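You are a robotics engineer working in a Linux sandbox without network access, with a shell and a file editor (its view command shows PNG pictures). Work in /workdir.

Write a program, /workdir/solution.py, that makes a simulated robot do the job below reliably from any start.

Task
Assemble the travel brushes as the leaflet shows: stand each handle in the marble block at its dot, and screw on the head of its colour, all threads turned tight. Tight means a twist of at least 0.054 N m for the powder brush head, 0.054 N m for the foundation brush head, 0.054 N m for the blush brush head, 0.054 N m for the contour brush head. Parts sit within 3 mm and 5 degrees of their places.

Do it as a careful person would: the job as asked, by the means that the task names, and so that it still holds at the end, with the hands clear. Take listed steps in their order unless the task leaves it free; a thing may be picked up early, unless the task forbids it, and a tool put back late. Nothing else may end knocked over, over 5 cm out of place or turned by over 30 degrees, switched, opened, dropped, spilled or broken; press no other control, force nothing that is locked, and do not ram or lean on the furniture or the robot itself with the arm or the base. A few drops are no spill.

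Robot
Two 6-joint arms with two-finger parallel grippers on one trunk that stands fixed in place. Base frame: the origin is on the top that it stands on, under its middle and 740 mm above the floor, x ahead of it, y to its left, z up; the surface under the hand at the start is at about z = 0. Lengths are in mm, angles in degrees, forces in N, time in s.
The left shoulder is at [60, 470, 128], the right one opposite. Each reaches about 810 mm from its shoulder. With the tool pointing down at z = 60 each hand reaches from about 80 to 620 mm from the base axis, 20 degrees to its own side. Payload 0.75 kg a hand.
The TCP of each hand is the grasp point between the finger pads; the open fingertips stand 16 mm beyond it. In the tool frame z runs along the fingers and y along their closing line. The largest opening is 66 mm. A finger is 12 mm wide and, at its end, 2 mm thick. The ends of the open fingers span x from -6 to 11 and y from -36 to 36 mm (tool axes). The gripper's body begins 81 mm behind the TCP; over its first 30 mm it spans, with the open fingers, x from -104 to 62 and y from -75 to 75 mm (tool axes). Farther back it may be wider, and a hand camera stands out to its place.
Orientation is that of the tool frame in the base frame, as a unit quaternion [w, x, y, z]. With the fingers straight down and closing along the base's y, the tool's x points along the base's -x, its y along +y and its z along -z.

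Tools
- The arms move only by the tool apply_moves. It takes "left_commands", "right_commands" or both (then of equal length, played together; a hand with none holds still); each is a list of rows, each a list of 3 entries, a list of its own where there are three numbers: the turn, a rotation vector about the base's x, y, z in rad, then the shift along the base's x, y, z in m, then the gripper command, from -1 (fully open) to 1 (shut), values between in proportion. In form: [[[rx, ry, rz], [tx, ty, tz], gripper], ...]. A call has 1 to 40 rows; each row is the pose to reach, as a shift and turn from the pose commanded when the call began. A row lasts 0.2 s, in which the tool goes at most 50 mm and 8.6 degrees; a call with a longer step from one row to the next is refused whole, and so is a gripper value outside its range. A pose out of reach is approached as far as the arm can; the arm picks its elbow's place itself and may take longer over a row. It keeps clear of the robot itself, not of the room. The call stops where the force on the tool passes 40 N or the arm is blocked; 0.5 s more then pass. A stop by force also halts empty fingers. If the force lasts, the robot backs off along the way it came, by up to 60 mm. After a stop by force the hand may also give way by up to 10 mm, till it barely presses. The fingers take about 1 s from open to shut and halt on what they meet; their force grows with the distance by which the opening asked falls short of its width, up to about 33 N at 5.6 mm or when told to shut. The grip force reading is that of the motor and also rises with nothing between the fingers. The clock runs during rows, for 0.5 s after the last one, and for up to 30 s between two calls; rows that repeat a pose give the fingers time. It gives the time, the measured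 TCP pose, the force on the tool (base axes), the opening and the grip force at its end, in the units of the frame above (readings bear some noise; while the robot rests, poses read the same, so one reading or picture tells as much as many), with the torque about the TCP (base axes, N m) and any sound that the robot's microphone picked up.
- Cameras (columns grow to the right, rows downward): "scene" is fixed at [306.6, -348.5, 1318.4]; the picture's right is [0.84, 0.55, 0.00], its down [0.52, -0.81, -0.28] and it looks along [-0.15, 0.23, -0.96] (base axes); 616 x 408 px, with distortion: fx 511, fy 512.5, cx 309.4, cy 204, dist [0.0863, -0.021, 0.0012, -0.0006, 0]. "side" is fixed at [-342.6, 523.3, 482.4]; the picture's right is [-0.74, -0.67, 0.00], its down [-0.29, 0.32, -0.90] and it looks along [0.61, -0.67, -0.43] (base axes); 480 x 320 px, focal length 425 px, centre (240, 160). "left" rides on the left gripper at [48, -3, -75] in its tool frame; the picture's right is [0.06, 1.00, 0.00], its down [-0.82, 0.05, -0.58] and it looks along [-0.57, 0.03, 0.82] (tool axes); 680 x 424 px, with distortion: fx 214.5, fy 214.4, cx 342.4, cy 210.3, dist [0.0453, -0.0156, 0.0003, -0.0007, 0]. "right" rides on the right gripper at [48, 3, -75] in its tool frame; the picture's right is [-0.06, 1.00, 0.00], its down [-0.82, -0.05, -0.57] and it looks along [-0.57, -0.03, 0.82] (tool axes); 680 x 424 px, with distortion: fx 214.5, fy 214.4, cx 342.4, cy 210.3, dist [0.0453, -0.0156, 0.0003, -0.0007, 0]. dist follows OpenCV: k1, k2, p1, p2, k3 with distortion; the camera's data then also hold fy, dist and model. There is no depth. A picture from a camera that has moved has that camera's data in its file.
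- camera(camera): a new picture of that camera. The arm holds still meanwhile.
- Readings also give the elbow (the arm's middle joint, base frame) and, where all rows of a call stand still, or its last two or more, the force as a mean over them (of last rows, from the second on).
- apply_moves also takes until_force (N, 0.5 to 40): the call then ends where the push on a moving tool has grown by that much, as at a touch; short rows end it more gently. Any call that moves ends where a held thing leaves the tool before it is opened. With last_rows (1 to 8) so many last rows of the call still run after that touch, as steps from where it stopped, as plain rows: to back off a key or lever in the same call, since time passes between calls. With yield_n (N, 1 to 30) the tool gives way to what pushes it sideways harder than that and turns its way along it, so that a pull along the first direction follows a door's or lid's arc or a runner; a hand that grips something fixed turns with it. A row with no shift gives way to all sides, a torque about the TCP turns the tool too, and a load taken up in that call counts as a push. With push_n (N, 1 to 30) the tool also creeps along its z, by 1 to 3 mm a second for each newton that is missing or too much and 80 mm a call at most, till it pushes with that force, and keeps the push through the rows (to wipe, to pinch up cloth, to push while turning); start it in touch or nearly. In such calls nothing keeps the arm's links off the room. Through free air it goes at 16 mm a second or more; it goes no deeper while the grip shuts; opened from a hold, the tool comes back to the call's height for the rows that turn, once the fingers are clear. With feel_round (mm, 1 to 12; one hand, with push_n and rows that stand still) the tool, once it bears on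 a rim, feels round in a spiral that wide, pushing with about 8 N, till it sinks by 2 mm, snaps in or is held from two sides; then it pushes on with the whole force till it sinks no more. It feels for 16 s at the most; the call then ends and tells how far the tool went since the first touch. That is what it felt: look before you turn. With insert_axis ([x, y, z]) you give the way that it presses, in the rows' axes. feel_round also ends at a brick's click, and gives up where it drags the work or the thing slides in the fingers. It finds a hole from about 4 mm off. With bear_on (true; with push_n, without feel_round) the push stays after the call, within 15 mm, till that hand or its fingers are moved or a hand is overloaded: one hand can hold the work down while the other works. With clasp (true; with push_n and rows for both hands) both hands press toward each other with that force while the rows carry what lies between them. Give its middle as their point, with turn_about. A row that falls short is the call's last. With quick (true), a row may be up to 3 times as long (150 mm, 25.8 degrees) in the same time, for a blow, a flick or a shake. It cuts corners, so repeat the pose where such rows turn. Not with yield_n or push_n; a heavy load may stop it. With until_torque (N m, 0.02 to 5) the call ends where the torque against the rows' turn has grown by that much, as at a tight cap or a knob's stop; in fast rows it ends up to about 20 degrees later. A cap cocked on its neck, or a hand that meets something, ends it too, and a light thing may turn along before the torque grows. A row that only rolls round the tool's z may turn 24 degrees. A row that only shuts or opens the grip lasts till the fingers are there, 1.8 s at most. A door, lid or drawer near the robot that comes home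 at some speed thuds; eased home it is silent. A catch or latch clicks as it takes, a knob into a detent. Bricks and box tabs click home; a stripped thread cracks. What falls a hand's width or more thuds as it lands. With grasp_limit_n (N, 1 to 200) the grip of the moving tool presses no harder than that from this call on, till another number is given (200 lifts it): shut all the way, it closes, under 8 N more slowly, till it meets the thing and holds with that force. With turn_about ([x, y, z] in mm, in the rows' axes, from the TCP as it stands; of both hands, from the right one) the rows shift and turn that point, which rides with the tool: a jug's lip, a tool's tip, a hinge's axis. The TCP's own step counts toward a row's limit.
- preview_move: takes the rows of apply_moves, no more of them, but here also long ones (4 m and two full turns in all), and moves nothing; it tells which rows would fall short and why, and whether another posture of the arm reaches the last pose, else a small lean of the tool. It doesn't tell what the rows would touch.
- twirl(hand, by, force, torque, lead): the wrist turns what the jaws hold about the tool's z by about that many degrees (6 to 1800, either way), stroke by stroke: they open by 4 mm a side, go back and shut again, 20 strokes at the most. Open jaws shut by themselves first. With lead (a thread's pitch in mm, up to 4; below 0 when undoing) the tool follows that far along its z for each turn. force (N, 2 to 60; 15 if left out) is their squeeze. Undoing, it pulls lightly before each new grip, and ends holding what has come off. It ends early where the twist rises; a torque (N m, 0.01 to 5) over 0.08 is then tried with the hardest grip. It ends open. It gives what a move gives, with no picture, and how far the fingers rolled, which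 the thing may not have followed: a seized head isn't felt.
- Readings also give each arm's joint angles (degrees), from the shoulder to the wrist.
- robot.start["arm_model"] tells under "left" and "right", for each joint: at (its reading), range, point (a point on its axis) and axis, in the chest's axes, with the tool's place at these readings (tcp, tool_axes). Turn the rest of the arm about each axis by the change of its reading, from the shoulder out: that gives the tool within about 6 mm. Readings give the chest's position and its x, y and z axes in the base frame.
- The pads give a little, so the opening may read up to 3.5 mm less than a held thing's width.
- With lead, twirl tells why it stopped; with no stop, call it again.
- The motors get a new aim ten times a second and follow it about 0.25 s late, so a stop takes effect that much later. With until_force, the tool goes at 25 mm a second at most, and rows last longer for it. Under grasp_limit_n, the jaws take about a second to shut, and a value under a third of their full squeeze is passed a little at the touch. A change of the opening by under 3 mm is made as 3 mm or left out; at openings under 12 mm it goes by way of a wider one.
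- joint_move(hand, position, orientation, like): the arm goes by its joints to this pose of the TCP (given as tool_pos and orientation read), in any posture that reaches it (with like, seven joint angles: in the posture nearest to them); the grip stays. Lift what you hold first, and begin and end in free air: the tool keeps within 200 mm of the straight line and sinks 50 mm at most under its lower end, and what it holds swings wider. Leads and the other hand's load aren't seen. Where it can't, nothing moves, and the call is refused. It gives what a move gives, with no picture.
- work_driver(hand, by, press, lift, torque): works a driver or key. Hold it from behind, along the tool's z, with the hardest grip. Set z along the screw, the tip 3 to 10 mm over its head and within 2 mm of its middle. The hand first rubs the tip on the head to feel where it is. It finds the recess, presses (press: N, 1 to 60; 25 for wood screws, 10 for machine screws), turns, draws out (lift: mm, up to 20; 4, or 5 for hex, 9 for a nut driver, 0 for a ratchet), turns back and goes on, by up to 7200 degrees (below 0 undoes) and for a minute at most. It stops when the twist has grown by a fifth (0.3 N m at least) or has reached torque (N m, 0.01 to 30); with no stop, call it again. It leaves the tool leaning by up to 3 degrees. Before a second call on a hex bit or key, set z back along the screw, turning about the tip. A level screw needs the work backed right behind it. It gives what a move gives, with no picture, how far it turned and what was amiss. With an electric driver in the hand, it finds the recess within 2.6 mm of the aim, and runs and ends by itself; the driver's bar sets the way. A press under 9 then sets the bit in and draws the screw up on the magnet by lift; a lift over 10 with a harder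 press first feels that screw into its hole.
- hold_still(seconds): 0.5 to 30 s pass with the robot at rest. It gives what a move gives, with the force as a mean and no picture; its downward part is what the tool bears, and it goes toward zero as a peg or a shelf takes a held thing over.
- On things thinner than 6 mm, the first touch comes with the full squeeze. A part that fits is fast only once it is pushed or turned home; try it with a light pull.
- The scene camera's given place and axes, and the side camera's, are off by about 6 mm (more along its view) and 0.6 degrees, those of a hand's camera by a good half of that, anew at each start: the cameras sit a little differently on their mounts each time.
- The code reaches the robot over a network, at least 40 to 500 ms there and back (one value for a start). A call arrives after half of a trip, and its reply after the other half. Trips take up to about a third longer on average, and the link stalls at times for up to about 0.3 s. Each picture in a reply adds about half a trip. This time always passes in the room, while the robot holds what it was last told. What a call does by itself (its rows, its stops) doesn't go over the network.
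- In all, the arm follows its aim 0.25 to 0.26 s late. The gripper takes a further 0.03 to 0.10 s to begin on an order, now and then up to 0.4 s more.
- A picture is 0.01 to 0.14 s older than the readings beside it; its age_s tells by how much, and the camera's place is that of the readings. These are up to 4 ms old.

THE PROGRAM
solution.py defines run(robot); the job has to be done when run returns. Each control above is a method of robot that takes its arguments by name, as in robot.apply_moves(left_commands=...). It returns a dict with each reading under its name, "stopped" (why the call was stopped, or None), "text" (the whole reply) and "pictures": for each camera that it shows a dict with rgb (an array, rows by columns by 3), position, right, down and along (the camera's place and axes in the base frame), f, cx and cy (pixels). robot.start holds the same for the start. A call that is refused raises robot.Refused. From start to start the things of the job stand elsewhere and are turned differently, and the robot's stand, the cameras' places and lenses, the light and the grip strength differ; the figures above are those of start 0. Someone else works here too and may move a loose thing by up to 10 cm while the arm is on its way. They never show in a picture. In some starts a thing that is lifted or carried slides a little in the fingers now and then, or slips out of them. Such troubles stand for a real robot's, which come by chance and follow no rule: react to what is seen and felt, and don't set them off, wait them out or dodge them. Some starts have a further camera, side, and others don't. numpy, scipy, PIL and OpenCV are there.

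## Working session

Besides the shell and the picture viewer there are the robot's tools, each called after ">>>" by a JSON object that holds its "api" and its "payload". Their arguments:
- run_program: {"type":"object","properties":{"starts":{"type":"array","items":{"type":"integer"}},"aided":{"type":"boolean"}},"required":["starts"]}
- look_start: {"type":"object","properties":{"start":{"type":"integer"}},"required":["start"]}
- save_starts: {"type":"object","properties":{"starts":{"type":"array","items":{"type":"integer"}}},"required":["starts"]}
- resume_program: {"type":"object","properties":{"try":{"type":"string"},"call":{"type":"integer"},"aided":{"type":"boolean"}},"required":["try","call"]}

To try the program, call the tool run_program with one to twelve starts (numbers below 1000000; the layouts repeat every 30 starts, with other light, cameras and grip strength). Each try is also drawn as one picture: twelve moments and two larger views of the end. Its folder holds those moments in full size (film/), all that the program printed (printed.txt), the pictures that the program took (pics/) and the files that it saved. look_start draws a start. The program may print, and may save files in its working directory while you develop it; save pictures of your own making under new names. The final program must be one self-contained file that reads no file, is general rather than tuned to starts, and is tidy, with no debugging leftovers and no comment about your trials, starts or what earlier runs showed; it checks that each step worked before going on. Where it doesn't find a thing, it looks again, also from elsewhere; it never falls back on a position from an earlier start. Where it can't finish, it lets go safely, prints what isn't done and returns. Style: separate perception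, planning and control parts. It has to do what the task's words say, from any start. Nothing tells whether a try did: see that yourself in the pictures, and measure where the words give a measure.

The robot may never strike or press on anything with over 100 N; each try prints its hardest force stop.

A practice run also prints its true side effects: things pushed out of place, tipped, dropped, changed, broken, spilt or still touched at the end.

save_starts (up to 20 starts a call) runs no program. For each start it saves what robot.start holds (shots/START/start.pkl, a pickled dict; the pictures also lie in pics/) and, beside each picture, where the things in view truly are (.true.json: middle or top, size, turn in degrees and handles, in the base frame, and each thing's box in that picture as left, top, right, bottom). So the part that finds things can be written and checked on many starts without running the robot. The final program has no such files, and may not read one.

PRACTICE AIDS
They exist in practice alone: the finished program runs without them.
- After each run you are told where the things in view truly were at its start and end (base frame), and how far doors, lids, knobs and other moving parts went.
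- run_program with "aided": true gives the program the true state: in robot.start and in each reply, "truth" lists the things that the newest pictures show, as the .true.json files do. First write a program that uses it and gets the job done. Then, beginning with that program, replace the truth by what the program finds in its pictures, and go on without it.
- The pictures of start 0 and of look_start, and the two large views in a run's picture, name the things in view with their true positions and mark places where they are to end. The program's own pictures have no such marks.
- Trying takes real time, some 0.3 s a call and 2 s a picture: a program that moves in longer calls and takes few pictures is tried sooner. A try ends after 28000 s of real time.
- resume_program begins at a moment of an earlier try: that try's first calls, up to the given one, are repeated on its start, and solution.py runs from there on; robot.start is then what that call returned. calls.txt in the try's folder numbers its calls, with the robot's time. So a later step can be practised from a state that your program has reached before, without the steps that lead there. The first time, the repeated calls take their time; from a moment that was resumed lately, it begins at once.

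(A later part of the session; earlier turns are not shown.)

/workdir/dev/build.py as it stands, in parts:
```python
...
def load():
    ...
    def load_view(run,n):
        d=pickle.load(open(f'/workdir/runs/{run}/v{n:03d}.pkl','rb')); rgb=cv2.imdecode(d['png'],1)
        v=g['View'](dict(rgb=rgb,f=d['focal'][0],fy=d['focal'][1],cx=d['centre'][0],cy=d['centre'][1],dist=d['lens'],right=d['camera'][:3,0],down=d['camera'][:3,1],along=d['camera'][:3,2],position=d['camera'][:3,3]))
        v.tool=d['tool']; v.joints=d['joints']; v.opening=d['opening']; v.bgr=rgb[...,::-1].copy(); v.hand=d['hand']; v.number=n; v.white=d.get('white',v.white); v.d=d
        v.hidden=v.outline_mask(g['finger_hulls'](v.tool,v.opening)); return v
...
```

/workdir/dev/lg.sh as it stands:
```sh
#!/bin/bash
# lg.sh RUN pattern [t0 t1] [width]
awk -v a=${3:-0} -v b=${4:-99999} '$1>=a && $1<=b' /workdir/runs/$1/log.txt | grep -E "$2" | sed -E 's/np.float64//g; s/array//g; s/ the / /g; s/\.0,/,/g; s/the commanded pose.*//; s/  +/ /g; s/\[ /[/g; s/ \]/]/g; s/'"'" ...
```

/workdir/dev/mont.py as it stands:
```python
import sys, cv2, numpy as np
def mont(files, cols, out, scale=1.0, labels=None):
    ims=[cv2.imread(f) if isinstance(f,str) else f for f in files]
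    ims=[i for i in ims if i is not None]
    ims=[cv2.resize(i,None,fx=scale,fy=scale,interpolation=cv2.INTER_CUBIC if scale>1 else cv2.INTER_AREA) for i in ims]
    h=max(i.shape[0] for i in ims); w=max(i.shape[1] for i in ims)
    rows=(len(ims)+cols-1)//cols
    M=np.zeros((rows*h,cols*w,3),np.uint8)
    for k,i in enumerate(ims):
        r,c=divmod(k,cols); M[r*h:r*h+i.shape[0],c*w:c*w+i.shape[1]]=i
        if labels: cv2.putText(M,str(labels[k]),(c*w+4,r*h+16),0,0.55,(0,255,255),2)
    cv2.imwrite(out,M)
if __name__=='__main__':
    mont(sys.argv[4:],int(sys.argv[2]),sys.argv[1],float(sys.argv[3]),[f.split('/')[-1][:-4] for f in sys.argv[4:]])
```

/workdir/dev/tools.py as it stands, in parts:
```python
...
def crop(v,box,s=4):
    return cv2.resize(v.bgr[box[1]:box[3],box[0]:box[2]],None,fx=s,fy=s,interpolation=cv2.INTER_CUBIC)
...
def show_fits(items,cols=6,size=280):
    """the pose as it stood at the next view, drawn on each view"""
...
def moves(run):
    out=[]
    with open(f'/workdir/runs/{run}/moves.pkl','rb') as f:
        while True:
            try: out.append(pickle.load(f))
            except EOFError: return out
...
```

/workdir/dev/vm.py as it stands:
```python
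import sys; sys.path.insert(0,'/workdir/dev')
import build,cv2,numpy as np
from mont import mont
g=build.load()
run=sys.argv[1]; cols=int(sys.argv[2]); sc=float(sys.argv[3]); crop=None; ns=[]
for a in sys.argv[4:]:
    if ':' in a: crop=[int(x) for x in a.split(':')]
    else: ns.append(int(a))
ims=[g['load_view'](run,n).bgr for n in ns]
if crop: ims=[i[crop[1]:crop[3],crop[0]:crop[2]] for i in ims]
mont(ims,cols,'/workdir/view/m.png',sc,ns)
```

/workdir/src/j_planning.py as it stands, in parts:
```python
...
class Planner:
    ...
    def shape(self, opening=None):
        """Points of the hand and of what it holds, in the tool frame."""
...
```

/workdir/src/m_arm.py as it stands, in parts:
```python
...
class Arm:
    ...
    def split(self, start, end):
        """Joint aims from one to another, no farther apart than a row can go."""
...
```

```bash
cd /workdir; dev/lg.sh 029_start51 'tip|stud|ENTERED|hold |follow|view|stroke|TROUBLE|grip|block' 430 500 200; cat dev/studs.py
```

```text
430 view 67 right [251.03 -330.8 168.08] 30.0
434 view 68 right [194.4 -280.31 86.22] 65.9
434 follow teal head 0.86/0.86 raw [1.9 4.47 -1.53 -0.62 -0.32 -0.01] at [221.54 -232.85 1.8] sd [1.04 1.67 2.9]
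436 view 69 right [220.81 -233.69 66.32] 48.1
436 follow teal head 0.10/0.81 raw [-0.63 -1.66 2.14 -0.39 0.27 -0.01] at [220.99 -234.3 3.44] sd [0.36 0.52 1.41]
438 view 70 right [221.08 -233.79 25.32] 48.1
438 follow teal head 0.71/0.80 raw [-0.78 -0.07 1.06 0.15 -0.26 -0.05] at [220.46 -234.07 3.92] sd [0.33 0.47 1.01]
441 grip right teal head 18.6
441 hold before centring [-0.95 -0.47 20.89] [0.01 0. -1.]
444 view 71 right [218.76 -236.06 81.93] 18.6
444 follow teal head 0.46/0.93 raw [0.22 0.45 -0.49 -0.04 -0.05 0.01] at [219.36 -235.54 60.97] sd [0.32 0.44 1.]
444 follow teal head 0.46/0.93 raw [0.12 0.31 -0.02 0.05 -0.11 0.] at [219.42 -235.44 61.03] sd [0.55 0.81 2.37]
444 hold [-1.14 0.05 20.94] [0.4 0.06 -57.3] 0.93
448 view 72 right [230.01 -17.89 183.32] 18.6
448 block (120, 0.79, ([1.7 , 0.49, -1.86, -0.18, 0.1 , 0.07]), ([229.98, -49.22, 35.85])) [120, 120, 120, 119]
450 view 73 right [231.04 -18.39 139.32] 18.6
450 follow teal head 0.63/0.77 raw [0.26 0.34 -0.52 0.02 -0.07 -0.02] at [232.1 -18.47 118.33] sd [0.29 0.4 0.97]
450 follow teal head 0.64/0.80 raw [0.11 0.11 0.55 0.51 -0.34 -0.02] at [232.18 -18.48 118.9] sd [0.51 0.8 2.41]
450 hold [-1.23 0.02 20.97] [0.45 0.11 -57.3] 0.77
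450 block (111, 0.77, ([-0.13, -0.1 , 0.57, 0.44, 0.05, 0.01]), ([229.89, -49.09, 36.42])) [111, 111, 109, 110]
459 tip [0.29 5.63 -3.47] 9 [-0.5 -2.09 -3.34] [-0.9, -7, 5.7]
461 view 74 right [241.99 -19.48 129.08] 18.6
461 follow teal head 0.68/0.55 raw [0.66 1.09 -1.52 -0.02 0.04 0.03] at [243.38 -19.47 108.08] sd [0.28 0.38 0.96]
461 follow teal head 0.69/0.60 raw [0.09 0.04 0.83 -0.65 0.46 0.02] at [243.19 -19.51 109.04] sd [0.52 0.84 2.32]
461 hold [-6.81 -0.6 36.8] [-6.32 0.13 -56.95] 0.72
461 block (118, 0.76, ([-0.08, -0.14, -0.11, -0.25, 0.01, 0.07]), ([229.75, -49. , 36.32])) [118, 117, 118, 117]
461 follow teal handle 0.19/0.85 raw [-0.09 -0.96 3.66 0.07 0.01 -0.22] at [231.17 -18.05 8.57] sd [0.36 0.4 0.31]
472 enter stud -18.24 [0.47 2.53 -10.95] [-0.13 3.52 -9.91] [1.28 -5.87 -9.83] [-0.44 0.78 -12.89] [-4.5, -12.5, -1.4] SUNK -5.35
472 ENTERED? mine False true False 96.0
479 tip [0.81 6.09 -6.55] 6 [-2.63 -3.34] [1.6, 6.6, 4.8]
481 view 75 right [232.56 -18.48 145.23] 18.6
481 follow teal head 0.70/0.77 raw [-0.14 -0.22 1.16 0.78 -0.32 -0.] at [242.61 -19.64 111.11] sd [0.73 1.06 2.66]
481 follow teal head 0.71/0.81 raw [-0.5 -0.78 2.72 1.4 -0.7 -0.01] at [242.66 -19.65 111.81] sd [0.89 1.35 3.26]
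481 hold [-6.28 -0.55 35.02] [-5.5 0.04 -57.04] 0.77
481 block (119, 0.78, ([-0.06, 0.2 , 0.41, 0.05, -0.05, -0.1]), ([229.96, -48.94, 36.72])) [119, 118, 118, 116]
481 follow teal handle 0.28/0.79 raw [-0.02 -0.92 2.43 0.19 -0.07 -0.14] at [231.44 -18.09 8.93] sd [0.35 0.41 0.31]
492 enter stud -5.33 [-0.01 2.97 1.97] [0.99 2.09 -3.34] [0.24 -4.66 -6.38] [-0.53 1.52 -10.09] [-0.6, -0.6, 3.4] SUNK 4.77
492 ENTERED? mine True true False 98.0
499 TROUBLE fingers missed teal head [fit, screw_tight, stroke, grip_to_turn]
import sys,re
for run in sys.argv[1:]:
    out=[]
    for l in open(f'/workdir/runs/{run}/log.txt'):
        a=[[float(y) for y in x.replace(',',' ').split()] for x in re.findall(r'\[(.*?)\]',l)] if re.match(r'\d+ +(tip|enter stud) ',l) else None
        if re.match(r'\d+ +tip ',l): out.append('|d%s t%.1f'%(re.search(r'\] (\d+) ',l)[1],a[0][2])); first=True
        elif 'enter stud' in l:
            out.append(('x %.1f %.1f y %.1f z %.1f %.1f s '%(a[1][0],a[2][0],a[2][1],a[1][2],a[2][2]) if first else '')+l.split()[-1]); first=False
        elif 'ENTERED' in l and l.split()[3]!=l.split()[5]: out.append('WRONG'+l.split()[-1])
        elif 'CHECKPOINT head' in l: print(run[9:],l.split()[2][5:9],*out); out=[]
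```

```bash
cd /workdir; cat > dev/studs2.py <<'E'
import re,sys,glob,numpy as np
np.set_printoptions(precision=1,suppress=True,linewidth=200)
def vecs(l): return [np.array([float(x) for x in re.split('[ ,]+',m.strip())]) for m in re.findall(r'\[([^\]]*)\]',l)]
rows=[]
for pat in sys.argv[1:]:
  for r in sorted(glob.glob(f'/workdir/runs/{pat}_*')):
    sunk=[]
    for l in open(r+'/log.txt'):
        if ' placing' in l: who=l.split()[2:]
        if ' tip ' in l: tip=vecs(l); depth=int(l.split(']')[1].split()[0]); sunk=[]
        if 'enter stud' in l: v=vecs(l); sunk.append(float(l.split()[-1]))
        if 'ENTERED?' in l:
            w=l.split(); rows.append(dict(run=r.split('/')[-1],who=who,tip=tip,depth=depth,v=v,sunk=sunk,mine=w[3]=='True',z=float(w[-1])))
if __name__=='__main__':
  for r in sorted(rows,key=lambda r:r['sunk'][-1]):
    if r['sunk'][-1]<3.0 or r['z']>90.5 or r['sunk'][-1]>4.6: print(r['run'],r['who'][0][0],r['who'][2],r['who'][-1],'d',r['depth'],'tip',r['tip'][0],r['tip'][1],'slide',r['v'][1],r['v'][2],'end',r['v'][3],r['sunk'],r['z'],'WRONG'*(r['mine']!=(r['z']<91.6)))
  print(len(rows),sum(r['z']<91.6 for r in rows))
E
python3 dev/studs2.py 028 029
```

```text
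029_start51 r teal 90.0 d 9 tip [ 0.3  5.6 -3.5] [-0.5 -2.1 -3.3] slide [-0.1  3.5 -9.9] [ 1.3 -5.9 -9.8] end [ -0.4   0.8 -12.9] [-5.35] 96.0 
028_start31 r purple 90.0 d 6 tip [ 0.1  5.7 -3.5] [-3.3 -3.6] slide [ 0.1  1.8 -3.2] [-2.  -4.4 -2.3] end [ 0.9 -0.3 -3.3] [-0.26] 93.0 
029_start48 r purple 90.0 d 6 tip [-1.1  6.  -2.8] [-2.3 -2.9] slide [-2.5  1.4 -2.8] [-4.6 -3.7 -2.4] end [-2.2 -0.9 -3.2] [0.13] 92.0 
028_start31 r purple 90.0 d 6 tip [-1.3  4.9 -3.3] [-3.2 -3. ] slide [-0.4  1.9 -3.2] [-1.9 -4.7 -1.9] end [ 1.1 -0.7 -3.7] [0.38] 92.0 
028_start41 r teal 90.0 d 9 tip [-2.6  4.5 -3.4] [-0.7 -2.5 -3.4] slide [-2.5  2.  -3.8] [-2.7 -2.5 -3.2] end [-1.4 -0.2 -4.3] [0.47] 91.0 WRONG
029_start58 l teal 90.0 d 9 tip [-3.8  6.7 -2.8] [-0.5 -1.9 -2.1] slide [-1.6  3.3 -4.2] [-2.7 -1.6 -4.1] end [-2.9  1.4 -4.2] [0.61] 92.0 
028_start30 r teal 90.0 d 6 tip [ 0.8  6.5 -3.3] [-3.3 -3.3] slide [ 0.5  1.8 -3.9] [ 1.4 -3.8 -3.2] end [ 0.4  0.6 -3.8] [0.84] 93.0 
028_start31 r teal 90.0 d 6 tip [-0.6  5.6 -2.3] [-1.1 -2.2] slide [ 0.7  2.  -3.1] [-1.2 -5.3 -2.1] end [-1.7 -1.6 -3.4] [1.06] 92.0 
028_start31 r purple 90.0 d 6 tip [ 1.6  6.5 -1.9] [-3.5 -3.6] slide [ 0.4  3.2 -3.1] [-1.5 -4.6 -2.2] end [ 0.4 -0.9 -3.2] [1.56, 1.55, 1.52] 93.0 
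029_start58 l purple 90.0 d 6 tip [-1.6  6.1 -1.4] [-0.8 -1.4] slide [-1.5  2.4 -1.8] [-1.7 -3.9 -2.2] end [-1.2 -0.8 -3.8] [2.23, 2.22, 2.44] 92.0 WRONG
029_start52 r teal 90.0 d 9 tip [-3.1  7.  -2.6] [-0.1 -1.4 -2.5] slide [-1.9  3.9 -3.9] [-1.8 -3.3 -4.5] end [-1.1  0.7 -6.3] [2.58, 2.71, 2.69] 89.0 
028_start30 l purple 90.0 d 9 tip [-1.1  7.  -3.3] [-0.3 -2.5 -3.3] slide [ 0.5  3.1 -4.3] [-1.9 -3.7 -4.2] end [ 0.3 -0.4 -6.5] [2.74] 90.0 
029_start53 r black 90.0 d 9 tip [-1.1  4.2 -3.4] [-0.9 -3.  -3.3] slide [ 0.3  2.4 -7. ] [-0.8 -5.4 -9.1] end [ -0.3  -0.6 -10.1] [2.75] 89.0 
028_start41 r black 90.0 d 6 tip [-2.1  5.6 -2.6] [-0.4 -1.6] slide [-1.   2.3 -2.9] [-1.7 -3.7 -3. ] end [-0.8 -0.9 -6.8] [2.79] 89.0 
029_start46 r pink 90.0 d 6 tip [-0.7  6.9 -3.1] [-3.4 -3.2] slide [ 0.8  0.9 -3.8] [ 1.3 -5.4 -3.1] end [-0.2 -0.8 -5.5] [2.79] 90.0 
029_start54 r purple 90.0 d 6 tip [-0.4  5.7 -2.5] [-2.6 -2.7] slide [ 1.6  1.4 -4.2] [ 1.7 -4.2 -5.3] end [ 0.9 -0.8 -7.3] [4.62] 90.0 
029_start55 r teal 90.0 d 9 tip [-1.7  5.5 -3.7] [-1.  -2.7 -3.7] slide [-0.9  1.1 -4.8] [-0.8 -4.7 -5.1] end [-0.1 -0.8 -9.5] [4.67] 89.0 
029_start47 r pink 90.0 d 6 tip [-0.5  7.1 -5.1] [-4.8 -5.2] slide [-0.6  2.9 -3.4] [ 0.9 -5.1 -5.5] end [ 0.5 -0.1 -7.4] [4.68] 90.0 
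029_start51 r teal 90.0 d 6 tip [ 0.8  6.1 -6.5] [-2.6 -3.3] slide [ 1.   2.1 -3.3] [ 0.2 -4.7 -6.4] end [ -0.5   1.5 -10.1] [4.77] 98.0 WRONG
029_start45 l pink 90.0 d 12 tip [ 1.   4.8 -4.9] [ 0.6 -1.6 -3.8 -5.1] slide [ 1.3 -1.  -3.5] [ 2.8 -5.5 -3.7] end [ 0.8 -1.2 -5.7] [4.99] 89.0 
028_start39 r purple 90.0 d 6 tip [ 0.3  6.5 -3. ] [-3.6 -3.2] slide [ 0.6  1.9 -1.8] [ 0.6 -5.8 -3.8] end [-0.2  0.5 -7.8] [5.24] 90.0 
74 64
```

```bash
cd /workdir; for r in runs/026_* runs/027_* runs/028_* runs/029_*; do grep -H -A1 -E "^[0-9]+ SWUNG" $r/log.txt | grep -v "^--" | cut -c6-140 | paste - - | sed -E 's/log.txt//g; s/\s+/ /g; s/runs.[0-9_a-z]*.-[0-9]*//' ; done; echo; grep -h -E "^[0-9]+ hold  ?(SLID )?\[" runs/02[6-9]_*/log.txt | awk '{print $NF}' | python3 -c "
import sys,numpy as np
a=np.array([float(x) for x in sys.stdin]); print(len(a),np.percentile(a,[0,1,5,10,25,50]))"; python3 dev/vm.py 029_start51 2 1.0 73 74 75 71
```

```text
Traceback (most recent call last):
  File "<string>", line 3, in <module>
    a=np.array([float(x) for x in sys.stdin]); print(len(a),np.percentile(a,[0,1,5,10,25,50]))
                                                            ~~~~~~~~~~~~~^^^^^^^^^^^^^^^^^^^^
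IndexError: index -1 is out of bounds for axis 0 with size 0
```

View /workdir/view/m.png

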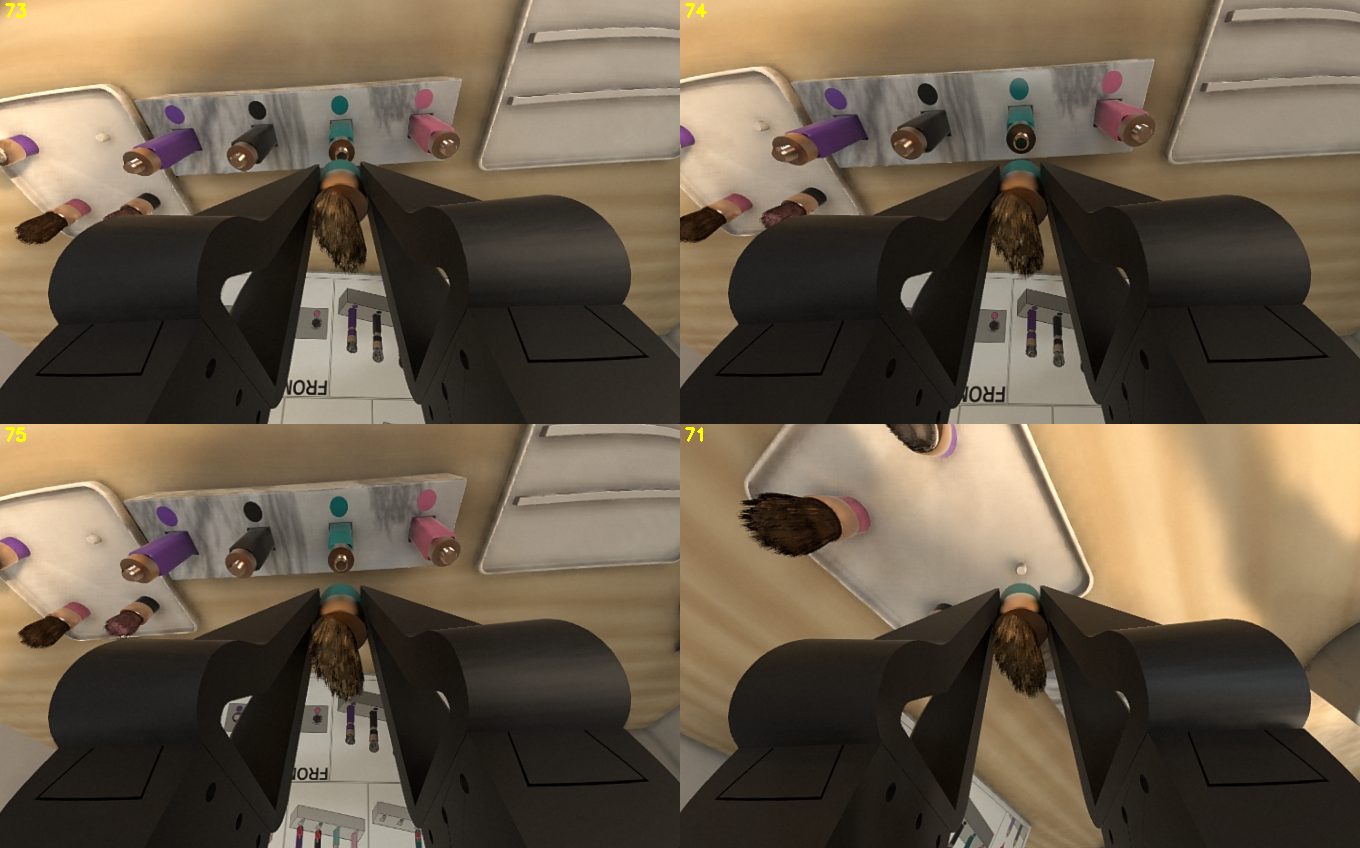

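```bash
cd /workdir; for r in runs/02[5-9]_*; do grep -E "^[0-9]+ +(SWUNG|hold +(SLID )?\[)|  grip " $r/log.txt | grep -B1 -A2 SWUNG | grep -v "^--" | sed -E 's/ +/ /g' | paste -s | sed "s|^|${r:5} |" | grep SWUNG | cut -c1-330; done; echo; grep -h -E "^[0-9]+ +hold +(SLID )?\[" runs/02[6-9]_*/log.txt | awk '{print $NF}' | python3 -c "
import sys,numpy as np
a=np.array([float(x) for x in sys.stdin]); print(len(a),np.percentile(a,[0,1,5,10,25,50]))"; grep -c "hold SLID" runs/02[6-9]_*/log.txt | cut -c6-100 | sed 's/.log.txt//' | paste -s
```

```text
025_start13 77 grip left the teal handle 14.8	79 SWUNG 0.93 0.89	79 hold [-17.2 -0.32 5.04] [48.14 0.03 31.08] 0.89	95 hold [-17.1 -0.25 4.86] [48.04 -0.04 31.24] 0.68
025_start20 382 hold [20.17 0.81 58.64] [-19.21 -0.85 -53.98] 0.65	394 SWUNG 0.53 0.81	394 hold [20.45 1.28 56.92] [-18.17 -1.47 -54.32] 0.81	422 grip right the teal head 18.7
025_start28 212 hold [20.12 0.09 57.18] [-19.22 0.05 -53.98] 0.77	225 SWUNG 0.68 0.8	225 hold [16.33 -0.27 59.19] [-16.74 0.34 -54.8 ] 0.8	249 grip left the pink handle 14.9
025_start3 1934 grip left the purple handle 15.0	1936 SWUNG 0.46 0.83	1936 hold [-11.1 0.15 -5.4 ] [50.24 0.37 27.56] 0.83	1949 hold [-11.17 0.15 -5.33] [50.28 0.35 27.47] 0.66
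026_start32 107 grip right the teal handle 14.8	110 SWUNG 0.76 0.73	110 hold [17.69 0.24 60.34] [-16.52 -0.45 -54.87] 0.73	121 hold [17.8 0.21 60.28] [-16.55 -0.4 -54.86] 0.73
026_start35 256 grip right the purple handle 14.9	259 SWUNG 0.88 0.73	259 hold [16.93 -0.04 58.05] [-17.06 -0.04 -54.7 ] 0.73	270 hold [16.89 -0.02 58.03] [-17. -0.04 -54.72] 0.69
026_start40 162 grip left the pink handle 15.0	163 SWUNG 0.93 0.77	163 hold [-18.32 -0. 6.67] [50.13 0.25 27.75] 0.77	177 hold [-18.31 0.01 6.66] [50.12 0.22 27.77] 0.68
027_start39 226 hold [-21.27 0.09 10.4 ] [57.3 -0.38 0.11] 0.9	239 SWUNG 0.76 0.85	239 hold [-16.94 -0.11 4.99] [45.24 0.14 35.17] 0.85	264 hold [-16.8 -0.09 4.71] [45.09 0.09 35.36] 0.66
028_start41 101 grip left the teal handle 15.0	103 SWUNG 0.93 0.85	103 hold [-19.59 0.09 11.1 ] [53. 0.34 21.77] 0.85	119 hold [-19.74 0.14 11.31] [53.12 0.27 21.48] 0.79
029_start49 80 grip left the teal handle 14.8	81 SWUNG 0.93 0.92	81 hold [-17.45 -0.17 11.75] [50.38 0.61 27.29] 0.92	98 hold [-17.32 -0.19 11.56] [50.27 0.62 27.49] 0.72
029_start51 450 hold [-1.23 0.02 20.97] [ 0.45 0.11 -57.3 ] 0.77	461 SWUNG 0.77 0.72	461 hold [-6.81 -0.6 36.8 ] [ -6.32 0.13 -56.95] 0.72	481 hold [-6.28 -0.55 35.02] [ -5.5 0.04 -57.04] 0.77	863 hold [-3.29 -0.16 44.7 ] [ 0.37 0.16 -57.3 ] 0.76	874 SWUNG 0.88 0.76	874 hold [ 0.56 0.07 30.82] [ 2.86 0.08 -57.23] 0.76	893 hold [
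029_start58 485 grip right the black handle 14.8	489 SWUNG 0.78 0.75	489 hold [14.52 -0.37 58.64] [-15.32 0.73 -55.21] 0.75	504 hold SLID [16.61 -0.25 58.13] [-16.75 0.6 -54.79] 0.85

1317 [0.46   0.6116 0.68   0.72   0.79   0.88  ]
026_start30:8	026_start31:1	026_start32:4	026_start34:3	026_start35:3	026_start36:5	026_start38:3	026_start39:5	026_start40:0	026_start41:7	026_start42:8	026_start44:2	027_start30:6	027_start31:2	027_start39:2	027_start41:8	028_start30:8	028_start31:4	028_start39:7	028_start41:8	029_start33:5	029_start45:4	029_start46:2	029_start47:7	029_start48:3	029_start49:4	029_start51:4	029_start52:8	029_start53:3	029_start54:1	029_start55:3	029_start58:8
```

```bash
cd /workdir; python3 dev/vm.py 029_start58 3 0.66 133 134 149 150 151 132; dev/lg.sh 029_start58 'view|route' 1349 1480 100 | awk '/view/{printf "%s:%s%s ", $1,$3,substr($4,1,1)}'; dev/lg.sh 029_start58 'follow|TROUBLE|STOP|view|route' 1470 1482 200
```

```text
1349:160r 1351:161r 1353:162r 1355:163r 1357:164r 1358:165r 1369:166l 1379:167r 1381:168r 1382:169r 1384:170r 1386:171r 1388:172r 1395:173l 1403:174r 1406:175r 1407:176r 1410:177r 1416:178r 1428:179l 1432:180l 1443:181r 1445:182r 1454:183l 1462:184r 1464:185r 1466:186r 1472:187r 1477:188r 1472 view 187 right [182.91 -190.96 107.89] 42.6
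1472 route right 12 13.29 [(88.6), (46.6)] [52.39 2.76 115.25 -1.21 63.31 -11.51]
1477 view 188 right [204.95 -66.2 22.77] 65.5
1477 follow black head 0.05/0.00 raw [0. 0. 0. 0. 0. 0.] at [297.05 -160.74 -0.5] sd [7.16 7.16 7.16]
1477 TROUBLE black head is not where it was [fit, fetch, pick_up, take_standing, recognise, see_part]
1479 STOPPED right stopped in row 3 (right hand): force on tool passed its limit at 40 N (the readings are from after [6.6, 16.8, 1.3] [68.02 25.86 94.9 10.22 59.27 -33.24]
1480 TROUBLE right arm stopped in row 3 (right hand): force on tool passed its limit at 40 N (the readings are from after stop); commanded pose is now measured one [withdraw, move, follow, play]
1480 route right 13 14.0 [(-1.0), (126.3)] [21.2 -13.65 106.82 -1.1 88.31 -2.76]
```

View /workdir/view/m.png

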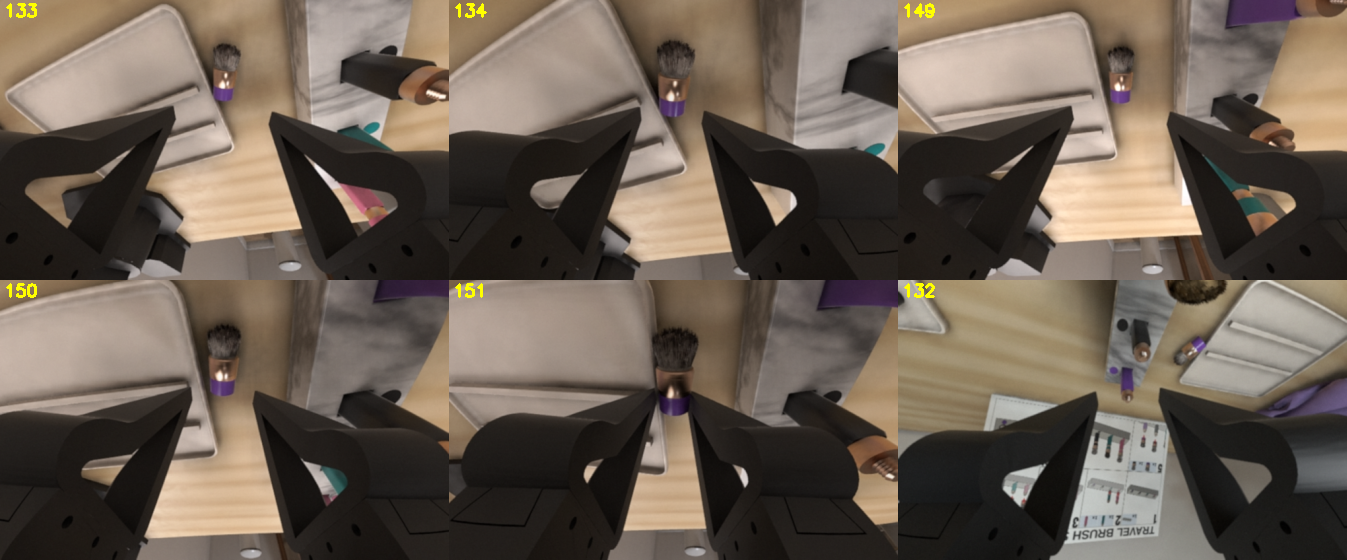

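```bash
cd /workdir; python3 dev/vm.py 029_start58 3 0.66 152 158 166 167 180 188; dev/lg.sh 029_start58 'view|route|AIM' 1316 1480 130 | sed -n '1,6p;22,60p'; sed -n 655,672p runs/029_start58/calls.txt | cut -c1-200; python3 - <<'E'
import pickle,numpy as np
np.set_printoptions(precision=1,suppress=True,linewidth=200)
f=open('/workdir/runs/029_start58/moves.pkl','rb')
while True:
    try: d=pickle.load(f)
    except EOFError: break
    if 1310<d['t']<1340 or 1465<d['t']<1495: print(round(d['t']),d['hand'],d['kind'],d['count'],np.degrees(d['before']),np.degrees(d['aim']),np.degrees(d['reached']))
E
```

```text
1323 route left 19 72.06 [(-0.3), (52.3)] [21.12 -13.16 106.9 0.63 86.94 -0.25]
1331 route right 8 10.0 [(54.0), (126.1)] [70.39 23.81 52.43 5.04 91.78 -26.82]
1332 view 152 right [312.79 102.3 160.9] 42.6
1332 route right 21 22.0 [(49.5), (116.3)] [33.92 -12.77 117.77 19.38 65.55 -67.44]
1334 view 153 right [313.46 104.32 167.45] 42.6
1334 route right 15 17.0 [(54.8), (120.3)] [38.96 21.39 72.52 12.3 99.77 -134.55]
1349 route right 15 17.0 [(51.9), (120.3)] [38.96 21.39 72.52 12.3 99.77 -134.55]
1351 view 161 right [314.59 104.71 164.17] 42.6
1351 route right 22 23.0 [(51.7), (102.3)] [70.38 -13.63 120.2 -20.31 61.63 54.22]
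1353 view 162 right [314.82 104.72 164.09] 42.6
1353 route right 24 25.0 [(51.6), (102.3)] [19.73 -29.11 131.23 20.85 73.14 -80.25]
1355 view 163 right [314.8 104.72 163.79] 42.6
1355 route right 17 19.0 [(51.4), (129.4)] [32.63 3.9 97.13 10.76 94.07 -142.28]
1357 view 164 right [315.01 104.72 163.69] 42.6
1357 route right 19 20.0 [(51.3), (113.4)] [58.08 -0.08 104.02 12.76 59.64 -41.44]
1358 view 165 right [316.37 105.41 139.5] 42.6
1358 route right 19 20.0 [(30.0), (126.3)] [21.2 -13.65 106.82 -1.1 88.31 -2.76]
1360 route left 36 81.71 [(51.6), (20.1)] [83.61 24.81 69.32 -2.18 108.16 171.9]
1369 view 166 left [120.32 69.4 170.3] 29.9
1369 route left 36 79.57 [(21.3), (52.3)] [21.12 -13.16 106.9 0.63 86.94 -0.25]
1378 route right 20 21.5 [(28.9), (150.2)] [-10.99 -6.36 111.18 20.7 82.14 -109.71]
1379 view 167 right [316.4 105.35 151.66] 42.6
1379 route right 13 13.0 [(39.2), (103.8)] [44.54 19.89 76.76 15.81 70.34 -53.63]
1381 view 168 right [316.48 105.29 152.09] 42.6
1381 route right 13 15.0 [(39.5), (132.7)] [54.16 39.29 42.68 15.52 107.44 -116.39]
1382 view 169 right [316.62 105.65 158.18] 42.6
1382 route right 18 19.0 [(45.1), (141.7)] [58.46 -0.29 102.29 15.53 86.8 -118.04]
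1384 view 170 right [317.56 105.37 164.75] 42.6
1384 route right 20 22.0 [(50.8), (155.6)] [9.6 17.12 78.95 4.68 102.59 -164.14]
1386 view 171 right [317.44 105.55 164.75] 42.6
1386 route right 17 18.0 [(51.1), (92.9)] [83.77 9.68 93.06 -22.14 69.85 66.23]
1388 view 172 right [317.12 105.42 163.59] 42.6
1388 route right 19 21.0 [(50.1), (126.3)] [21.2 -13.65 106.82 -1.1 88.31 -2.76]
1389 route left 24 24.0 [(51.6), (22.5)] [81.1 -9.46 116.62 -21.45 78.52 105.33]
1395 view 173 left [181.27 204.2 161.27] 29.9
1395 route left 24 24.0 [(22.1), (52.3)] [21.12 -13.16 106.9 0.63 86.94 -0.25]
1402 route right 22 23.0 [(50.2), (81.1)] [107.49 -12.67 119.27 -24.07 74.85 90.34]
1403 view 174 right [317.04 106.06 163.71] 42.6
1403 route right 25 27.0 [(49.9), (111.5)] [13.8 -34.52 136.25 2.1 57.8 -11.45]
1406 view 175 right [317.03 105.95 163.68] 42.6
1406 route right 13 15.0 [(49.9), (119.4)] [66.51 20.88 76.79 -17.94 69.16 47.06]
1407 view 176 right [317.02 106.02 163.57] 42.6
1407 route right 29 31.0 [(49.8), (56.9)] [83.5 21.99 72.48 -3.7 106.99 169.3]
1410 view 177 right [317.01 106.03 163.35] 42.6
1410 route right 23 25.0 [(49.6), (153.0)] [37.81 6.48 94.73 -16.93 92.64 125.35]
655 1308.3 s apply_moves
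656 1309.9 s apply_moves
657 1310.2 s camera
658 1316.8 s apply_moves
659 1317.8 s joint_move
660 1319.3 s apply_moves
661 1320.7 s apply_moves
662 1322.7 s apply_moves
663 1331.2 s apply_moves
664 1332.4 s apply_moves
665 1332.7 s camera
666 1334.5 s apply_moves
667 1334.8 s camera
668 1336.7 s apply_moves
669 1337.0 s camera
670 1338.4 s apply_moves
671 1338.7 s camera
672 1340.2 s apply_moves
1323 left follow 5 [  47.1    7.9  116.2   42.5   60.7 -103.6] [  42.2    2.   112.1   39.2   69.3 -101.6] [  42.1    4.1  112.7   39.2   69.4 -101.8]
1331 left follow 19 [  42.1    4.1  112.7   39.2   69.4 -101.8] [ 21.2 -13.2 106.8   0.6  86.8  -0.1] [ 21.4 -13.4 107.    0.4  86.8  -0.1]
1332 right follow 8 [ 66.2  55.5  14.3   6.1  92.9 -26.7] [ 70.5  21.4  52.3   5.   91.6 -26.9] [ 64.8  56.1  13.9   5.8  93.9 -30.7]
1334 right follow 21 [ 64.8  56.1  13.9   5.8  93.9 -30.7] [ 33.8 -14.1 117.7  19.5  65.4 -67.6] [ 64.9  56.1  12.7   5.9  93.7 -31.1]
1337 right follow 15 [ 64.9  56.1  12.7   5.9  93.7 -31.1] [  38.9   19.1   72.5   12.4  100.  -134.7] [ 64.8  56.2  12.6   5.9  93.8 -31.1]
1338 right follow 22 [ 64.8  56.2  12.6   5.9  93.8 -31.1] [ 70.5 -15.  120.1 -20.4  61.4  54.3] [ 64.8  56.4  12.2   5.8  93.9 -30.8]
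1466 right follow 22 [ 72.7  51.   14.1  21.7 109.7 -96.5] [ 70.3 -15.  120.1 -20.4  61.4  54.3] [ 72.7  51.3  14.5  21.5 109.5 -96.6]
1472 right follow 24 [ 72.7  51.3  14.5  21.5 109.5 -96.6] [ 19.7 -29.  131.2  21.   73.  -80.4] [ 53.8 -13.2 131.3  25.4  53.7 -84.2]
1477 right follow 12 [ 53.8 -13.2 131.3  25.4  53.7 -84.2] [ 52.3   2.6 114.6  -1.3  63.5 -11.4] [ 67.1  22.4 100.1   9.3  57.9 -30.1]
1484 right follow 13 [ 68.   25.8  95.   10.2  59.3 -33.2] [ 21.1 -15.  106.7  -1.2  88.5  -2.6] [ 21.2 -13.5 107.   -0.9  88.1  -2.9]
1488 right follow 13 [ 21.2 -13.5 107.   -0.9  88.1  -2.9] [ 71.   23.1  52.4   5.   91.5 -26.4] [ 70.7  23.6  52.4   4.6  91.9 -26.3]
1492 right follow 14 [ 70.7  23.6  52.4   4.6  91.9 -26.3] [ 33.9 -12.8 117.7  19.5  65.4 -67.6] [ 34.  -13.2 118.1  19.2  65.4 -67.5]
```

View /workdir/view/m.png

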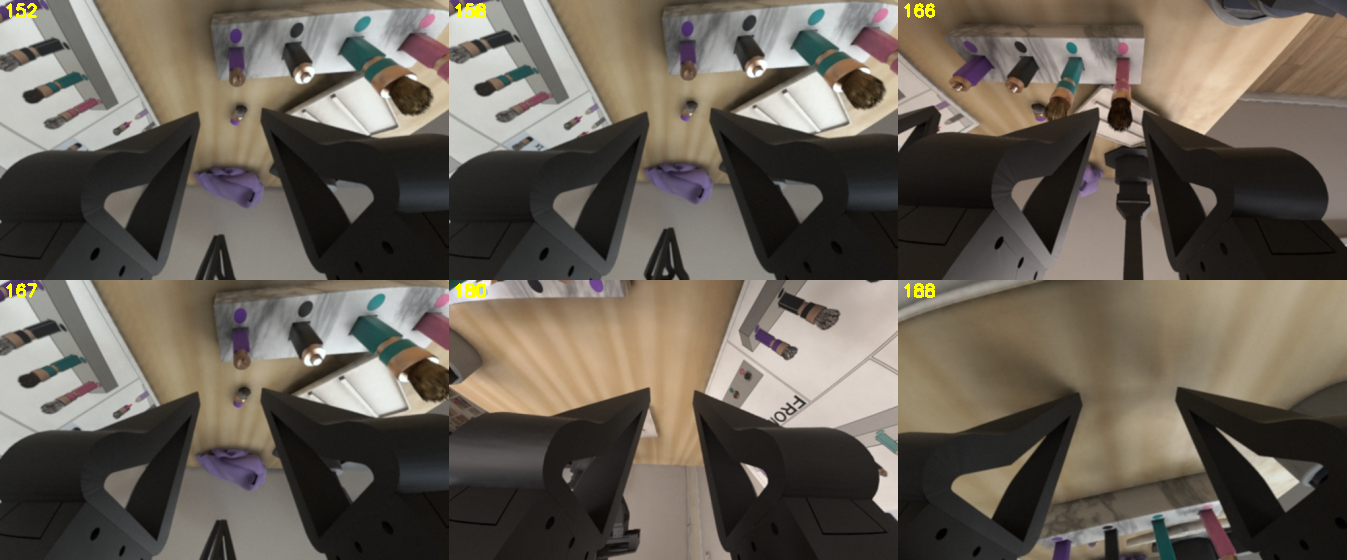

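```bash
cd /workdir; dev/lg.sh 029_start51 'view|follow|hold|grip|nudge' 644 686 170; dev/lg.sh 029_start51 'view|follow|hold|grip' 826 864 170
```

```text
644 view 93 right [187.75 -163.01 173.86] 30.0
649 view 94 right [91.87 -139.43 74.28] 65.9
649 follow teal head 0.38/0.86 raw [-5.55 1.32 -2.61 -2.06 -2.06 0.02] at [91.65 -142.38 1.91] sd [2.69 0.22 0.69]
651 view 95 right [92.05 -142.32 39.51] 45.1
651 follow teal head 0.32/0.81 raw [3.38 -0.76 0.65 0.36 0.64 0.02] at [90.94 -142.03 3.89] sd [1.76 0.16 0.51]
653 nudge right [-0.46 -0.83 3.12] [-0.44 -0.47 3.04 0.45 -0.39 -1.29]
654 nudge right [-0.44 -0.47 3.04] [-0.55 -0.42 3.14 0.62 -0.46 -1.]
655 nudge right [-0.55 -0.42 3.14] [-0.75 -0.09 3.22 0.82 -0.5 -0.66]
656 grip right teal head 17.3
656 hold before centring [-2.18 2.49 14.2] [1. -0.03 -0.04]
658 view 96 right [85.6 -141.24 55.64] 17.3
658 follow teal head 0.25/0.68 raw [-0.18 -0.05 0.79 -0.02 -0.25 0.01] at [85.95 -142.67 40.77] sd [1.22 0.18 0.41]
658 follow teal head 0.23/0.94 raw [4.43 -0.57 4.17 0.35 2.2 -0.02] at [85.99 -139.62 44.95] sd [1.57 0.18 0.56]
658 hold SLID [1.5 -0.39 10.71] [57.11 -0.25 -4.7] 0.94
675 view 97 right [238.35 78.91 202.14] 17.3
675 follow teal head 0.71/0.75 raw [1.33 0.08 0.57 0.06 0.24 -0.] at [238.24 89.1 203.13] sd [1.15 0.16 0.44]
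675 follow teal head 0.66/0.86 raw [2.31 0.02 1.51 0.23 1.57 -0.] at [238.24 87.97 204.13] sd [1.43 0.16 0.55]
675 hold [1.77 -0.31 10.08] [57.09 -0.3 -4.94] 0.75
679 view 98 left [239.3 160.69 275.2] 65.9
679 follow teal head 0.33/0.63 raw [7.49 -1.34 -7.62 -0.12 -0.2 0.1] at [237.09 84.13 198.07] sd [2.48 0.25 2.73]
681 view 99 left [239.21 117.31 241.83] 48.1
681 follow teal head 0.94/0.68 raw [-0.09 0.18 -0.25 0.46 -0.7 -0.02] at [237.28 84.63 198.3] sd [1.36 0.18 1.73]
683 view 100 left [237.67 86.23 225.92] 48.1
683 follow teal head 0.57/0.65 raw [-1.32 0.49 1.74 0.15 -0.49 0.03] at [237.72 85.8 199.8] sd [0.66 0.15 1.1]
685 grip left teal head 25.1
827 view 120 left [398.23 94.75 46.08] 42.4
827 follow teal head 0.74/0.76 raw [0.47 0.48 -0.14 -0.53 3.25 0.01] at [398.22 94.34 8.28] sd [1.64 0.15 0.43]
833 grip left teal head 18.1
833 hold before centring [-2.01 -0.91 9.85] [1. 0. -0.06]
834 view 121 left [398.64 94.49 53.29] 18.1
834 follow teal head 0.44/0.79 raw [-1.39 -0.1 -0.36 0.11 1.01 0.01] at [396.66 94.82 42.79] sd [1.02 0.17 0.4]
834 follow teal head 0.43/0.77 raw [-1.4 -0.09 -0.24 0.17 1.56 0.02] at [396.63 94.81 42.25] sd [1.37 0.17 0.58]
834 hold [-2.07 -0.09 10.49] [57.11 -0.1 -4.7] 0.79
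847 view 122 left [240.18 -80.8 201.62] 18.1
847 follow teal head 0.58/0.67 raw [-0.68 0.01 -0.06 0.05 0.35 0.] at [240.31 -91.37 198.75] sd [0.84 0.15 0.35]
847 follow teal head 0.59/0.92 raw [0.44 0.02 1.16 0.09 1.99 0.01] at [240.3 -90.83 199.79] sd [1.33 0.15 0.52]
847 hold SLID [-1. -0.07 10.15] [56.91 -0.19 -6.67] 0.92
852 view 123 right [241.6 -158.59 285.51] 65.9
852 follow teal head 0.58/0.63 raw [3.7 -0.27 -2.56 0.87 -1.4 -0.01] at [241.2 -88.06 197.35] sd [2.42 0.29 3.3]
855 view 124 right [242.77 -118.84 257.33] 48.1
855 follow teal head 0.99/0.66 raw [0.64 -0.04 -0.21 -0.33 -0.47 -0.04] at [241.24 -87.55 197.31] sd [1.28 0.23 2.08]
857 view 125 right [242.3 -88.12 241.8] 48.1
857 follow teal head 0.79/0.79 raw [-0.87 -0.03 1.32 -0.13 -0.29 -0.05] at [241.29 -88.34 198.49] sd [0.61 0.18 1.34]
860 grip right teal head 20.0
860 hold before centring [-2.28 -1.27 44.55] [0.01 0.01 -1.]
863 view 126 right [240.56 -89.77 243.69] 20.0
863 follow teal head 0.79/0.76 raw [1.89 -0.25 -1.8 -0.17 0.38 -0.06] at [239.89 -86.71 198.98] sd [0.54 0.16 1.3]
863 follow teal head 0.78/0.82 raw [0.76 -0.16 1.66 -0.35 0.43 -0.09] at [239.91 -86.95 200.74] sd [0.87 0.16 2.33]
863 hold [-3.29 -0.16 44.7] [0.37 0.16 -57.3] 0.76
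```

```bash
cd /workdir; cat dev/tools.py | head -70
```

```text
import sys; sys.path.insert(0,'/workdir/dev')
import build,cv2,numpy as np,json,pickle,glob
from mont import mont
g=build.load(); globals().update(g)
def truth(s): return {t['name']:t for f in glob.glob(f'/workdir/shots/{s%30}/pics/*.true.json') for t in json.load(open(f))['things']}
HEADN=dict(pink='powder',teal='foundation',black='blush',purple='contour')
def overlay(v,T,edges,size=420,reach=2,hidden=None,pad=12):
    px=v.project(apply(T,edges.points)); f,n,ins,fd=locate_edges(v,T,edges,reach,hidden)
    ok=v.shows(px,None) | True
    lo=np.maximum(px.min(0)-pad,0); hi=np.minimum(px.max(0)+pad,[680,424]); c=(lo+hi)/2; s=size/max(hi-lo)
    M=np.array([[s,0,size/2-s*c[0]],[0,s,size/2-s*c[1]]])
    im=cv2.warpAffine(v.bgr,M,(size,size),flags=cv2.INTER_CUBIC)
    P=lambda p:tuple(np.round((M@np.r_[p,1])*4).astype(int))
    for p,q,a,b in zip(px,f,ins,fd):
        if a: cv2.circle(im,P(p),5,(0,255,0) if b and np.linalg.norm(p-q)<.7 else (0,0,255),-1,cv2.LINE_AA,2)
        if b and np.linalg.norm(p-q)>=.7: cv2.line(im,P(p),P(q),(0,255,255),1,cv2.LINE_AA,2)
    return im
def eye_of(v,T): return apply(inverse(T),v.camera[:3,3])
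def lying(c,yaw):
    h=rot(Z*rad(yaw))@X; return pose(np.c_[Z,np.cross(h,Z),h],np.array(c)-h*42.5)
def part_of(v,kind,colour):
    for k,c,P,D,ip in v.d['parts']:
        if k==kind and c==colour:
            p=(Handle if k=='Handle' else Head)(c); p.pose,p.doubt,p.in_place=P,D,ip; return p
def crop(v,box,s=4):
    return cv2.resize(v.bgr[box[1]:box[3],box[0]:box[2]],None,fx=s,fy=s,interpolation=cv2.INTER_CUBIC)
import re
def followed(run):
    """(view number, kind, colour) of each follow in a run's log"""
    out=[];n=None
    for l in open(f'/workdir/runs/{run}/log.txt'):
        m=re.search(r'view (\d+)',l); n=int(m[1]) if m else n
        m=re.search(r'follow the (\w+) (\w+)',l)
        if m and (n,m[2].capitalize(),m[1]) not in out: out.append((n,m[2].capitalize(),m[1]))
    return out
def show_fits(items,cols=6,size=280):
    """the pose as it stood at the next view, drawn on each view"""
    ims=[];lab=[]
    for run,n in items:
        v=load_view(run,n); k,c=[f[1:] for f in followed(run) if f[0]==n][-1]
        try: w=load_view(run,n+1)
        except FileNotFoundError: w=v
        p=part_of(w,k,c)
        if c in v.d['held'] and k.lower() in v.d['held']: p.pose=v.tool@inverse(w.tool)@p.pose if w.hand==v.hand else part_of(v,k,c).pose
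        ims.append(overlay(v,p.pose,part_edges(p)(eye_of(v,p.pose)),size)); lab.append(n)
    mont(ims,cols,'/workdir/view/m.png',1,lab)
def moves(run):
    out=[]
    with open(f'/workdir/runs/{run}/moves.pkl','rb') as f:
        while True:
            try: out.append(pickle.load(f))
            except EOFError: return out
def plot(series,size=(500,330),title=''):
    """series: (xs, ys, colour, joined)"""
    im=np.full((size[1],size[0],3),255,np.uint8); A=np.vstack([np.c_[s[0],s[1]] for s in series]); lo,hi=A.min(0),A.max(0); lo,hi=lo-.06*(hi-lo)-1e-6,hi+.06*(hi-lo)+1e-6
    P=lambda x,y:(int((x-lo[0])/(hi[0]-lo[0])*size[0]),int((hi[1]-y)/(hi[1]-lo[1])*size[1]))
    for ax in(0,1):
        r=(hi[ax]-lo[ax])/6; st=10**np.floor(np.log10(r)); st*=min((1,2,5,10),key=lambda k:abs(k*st-r))
        for t in np.arange(np.ceil(lo[ax]/st),hi[ax]/st)*st:
            a,b=(P(t,lo[1]),P(t,hi[1])) if ax==0 else (P(lo[0],t),P(hi[0],t)); cv2.line(im,a,b,(220,220,220)); cv2.putText(im,f'{t:.3g}',(a[0]+2,a[1]-3),0,.38,(0,0,0))
    for xs,ys,c,j in series:
        pts=[P(x,y) for x,y in zip(xs,ys)]
        for p in pts: cv2.circle(im,p,2,c,-1)
        if j: cv2.polylines(im,[np.array(pts)],False,c)
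    cv2.putText(im,title,(50,16),0,.5,(0,0,0)); return im
```

```bash
cd /workdir/dev; python3 - <<'E'
from tools import *
r='029_start51'
show_fits([(r,n) for n in (96,97,98,99,100,121,122,123,124,125,126,127)],6,230)
import cv2
a=cv2.imread('/workdir/view/m.png')
ims=[crop(load_view(r,n),(230,60,460,290),1) for n in (98,99,100,123,124,125)]
b=cv2.resize(np.hstack(ims),(a.shape[1],a.shape[1]//6))
cv2.imwrite('/workdir/view/m.png',np.vstack([a,b]))
E
```

```text
Traceback (most recent call last):
  File "<stdin>", line 3, in <module>
  File "/workdir/dev/tools.py", line 40, in show_fits
    v=load_view(run,n); k,c=[f[1:] for f in followed(run) if f[0]==n][-1]
                            ~~~~~~~~~~~~~~~~~~~~~~~~~~~~~~~~~~~~~~~~~^^^^
IndexError: list index out of range
```

View /workdir/view/m.png

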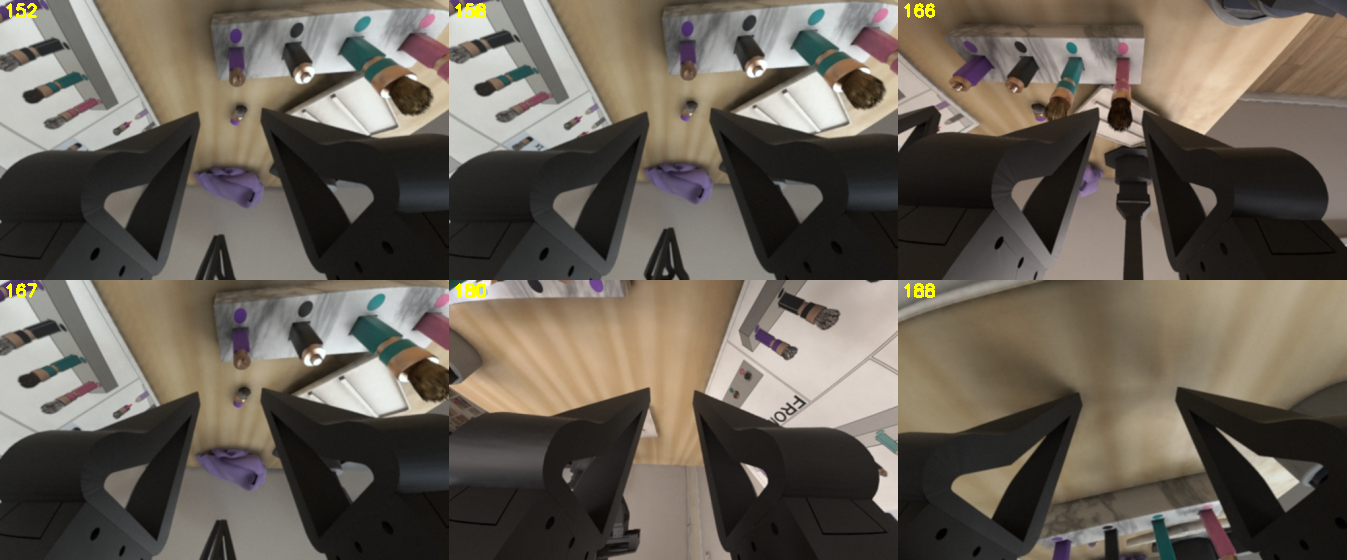

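```bash
cd /workdir/dev; python3 - <<'E'
from tools import *
r='029_start51'
show_fits([(r,n) for n in (95,96,97,98,99,100,121,122,123,124,125,126)],6,230)
import cv2
a=cv2.imread('/workdir/view/m.png')
ims=[crop(load_view(r,n),(230,60,460,290),1) for n in (98,99,100,123,124,125)]
b=cv2.resize(np.hstack(ims),(a.shape[1],a.shape[1]//6))
cv2.imwrite('/workdir/view/m.png',np.vstack([a,b]))
E
cd ..; dev/lg.sh 029_start51 'nudge' 855 861 170;  dev/lg.sh 029_start51 'nudge|view|follow' 745 753 170
```

```text
858 nudge right [0.33 0.78 15.52] [1.33 0.29 -9.77 0.87 -1.64 -0.14]
859 nudge right [1.33 0.29 -9.77] [-0.12 -0.59 -0.61 -0.22 0.46 0.1]
746 view 108 left [239.55 160.89 273.32] 65.9
746 follow teal head 0.33/0.61 raw [6.41 -1.46 -4.22 -0.82 -0.94 0.02] at [237.17 85.15 201.19] sd [2.36 0.29 2.45]
748 view 109 left [239.89 119.94 244.4] 48.1
748 follow teal head 0.98/0.63 raw [0.53 0.17 -0.36 0.41 -0.02 0.] at [237.33 84.69 200.89] sd [1.34 0.18 1.61]
750 view 110 left [237.78 86.07 228.47] 48.1
750 follow teal head 0.63/0.72 raw [-0.86 0.16 1.47 -0.03 -0.29 -0.16] at [237.51 85.19 201.79] sd [0.65 0.14 1.04]
```

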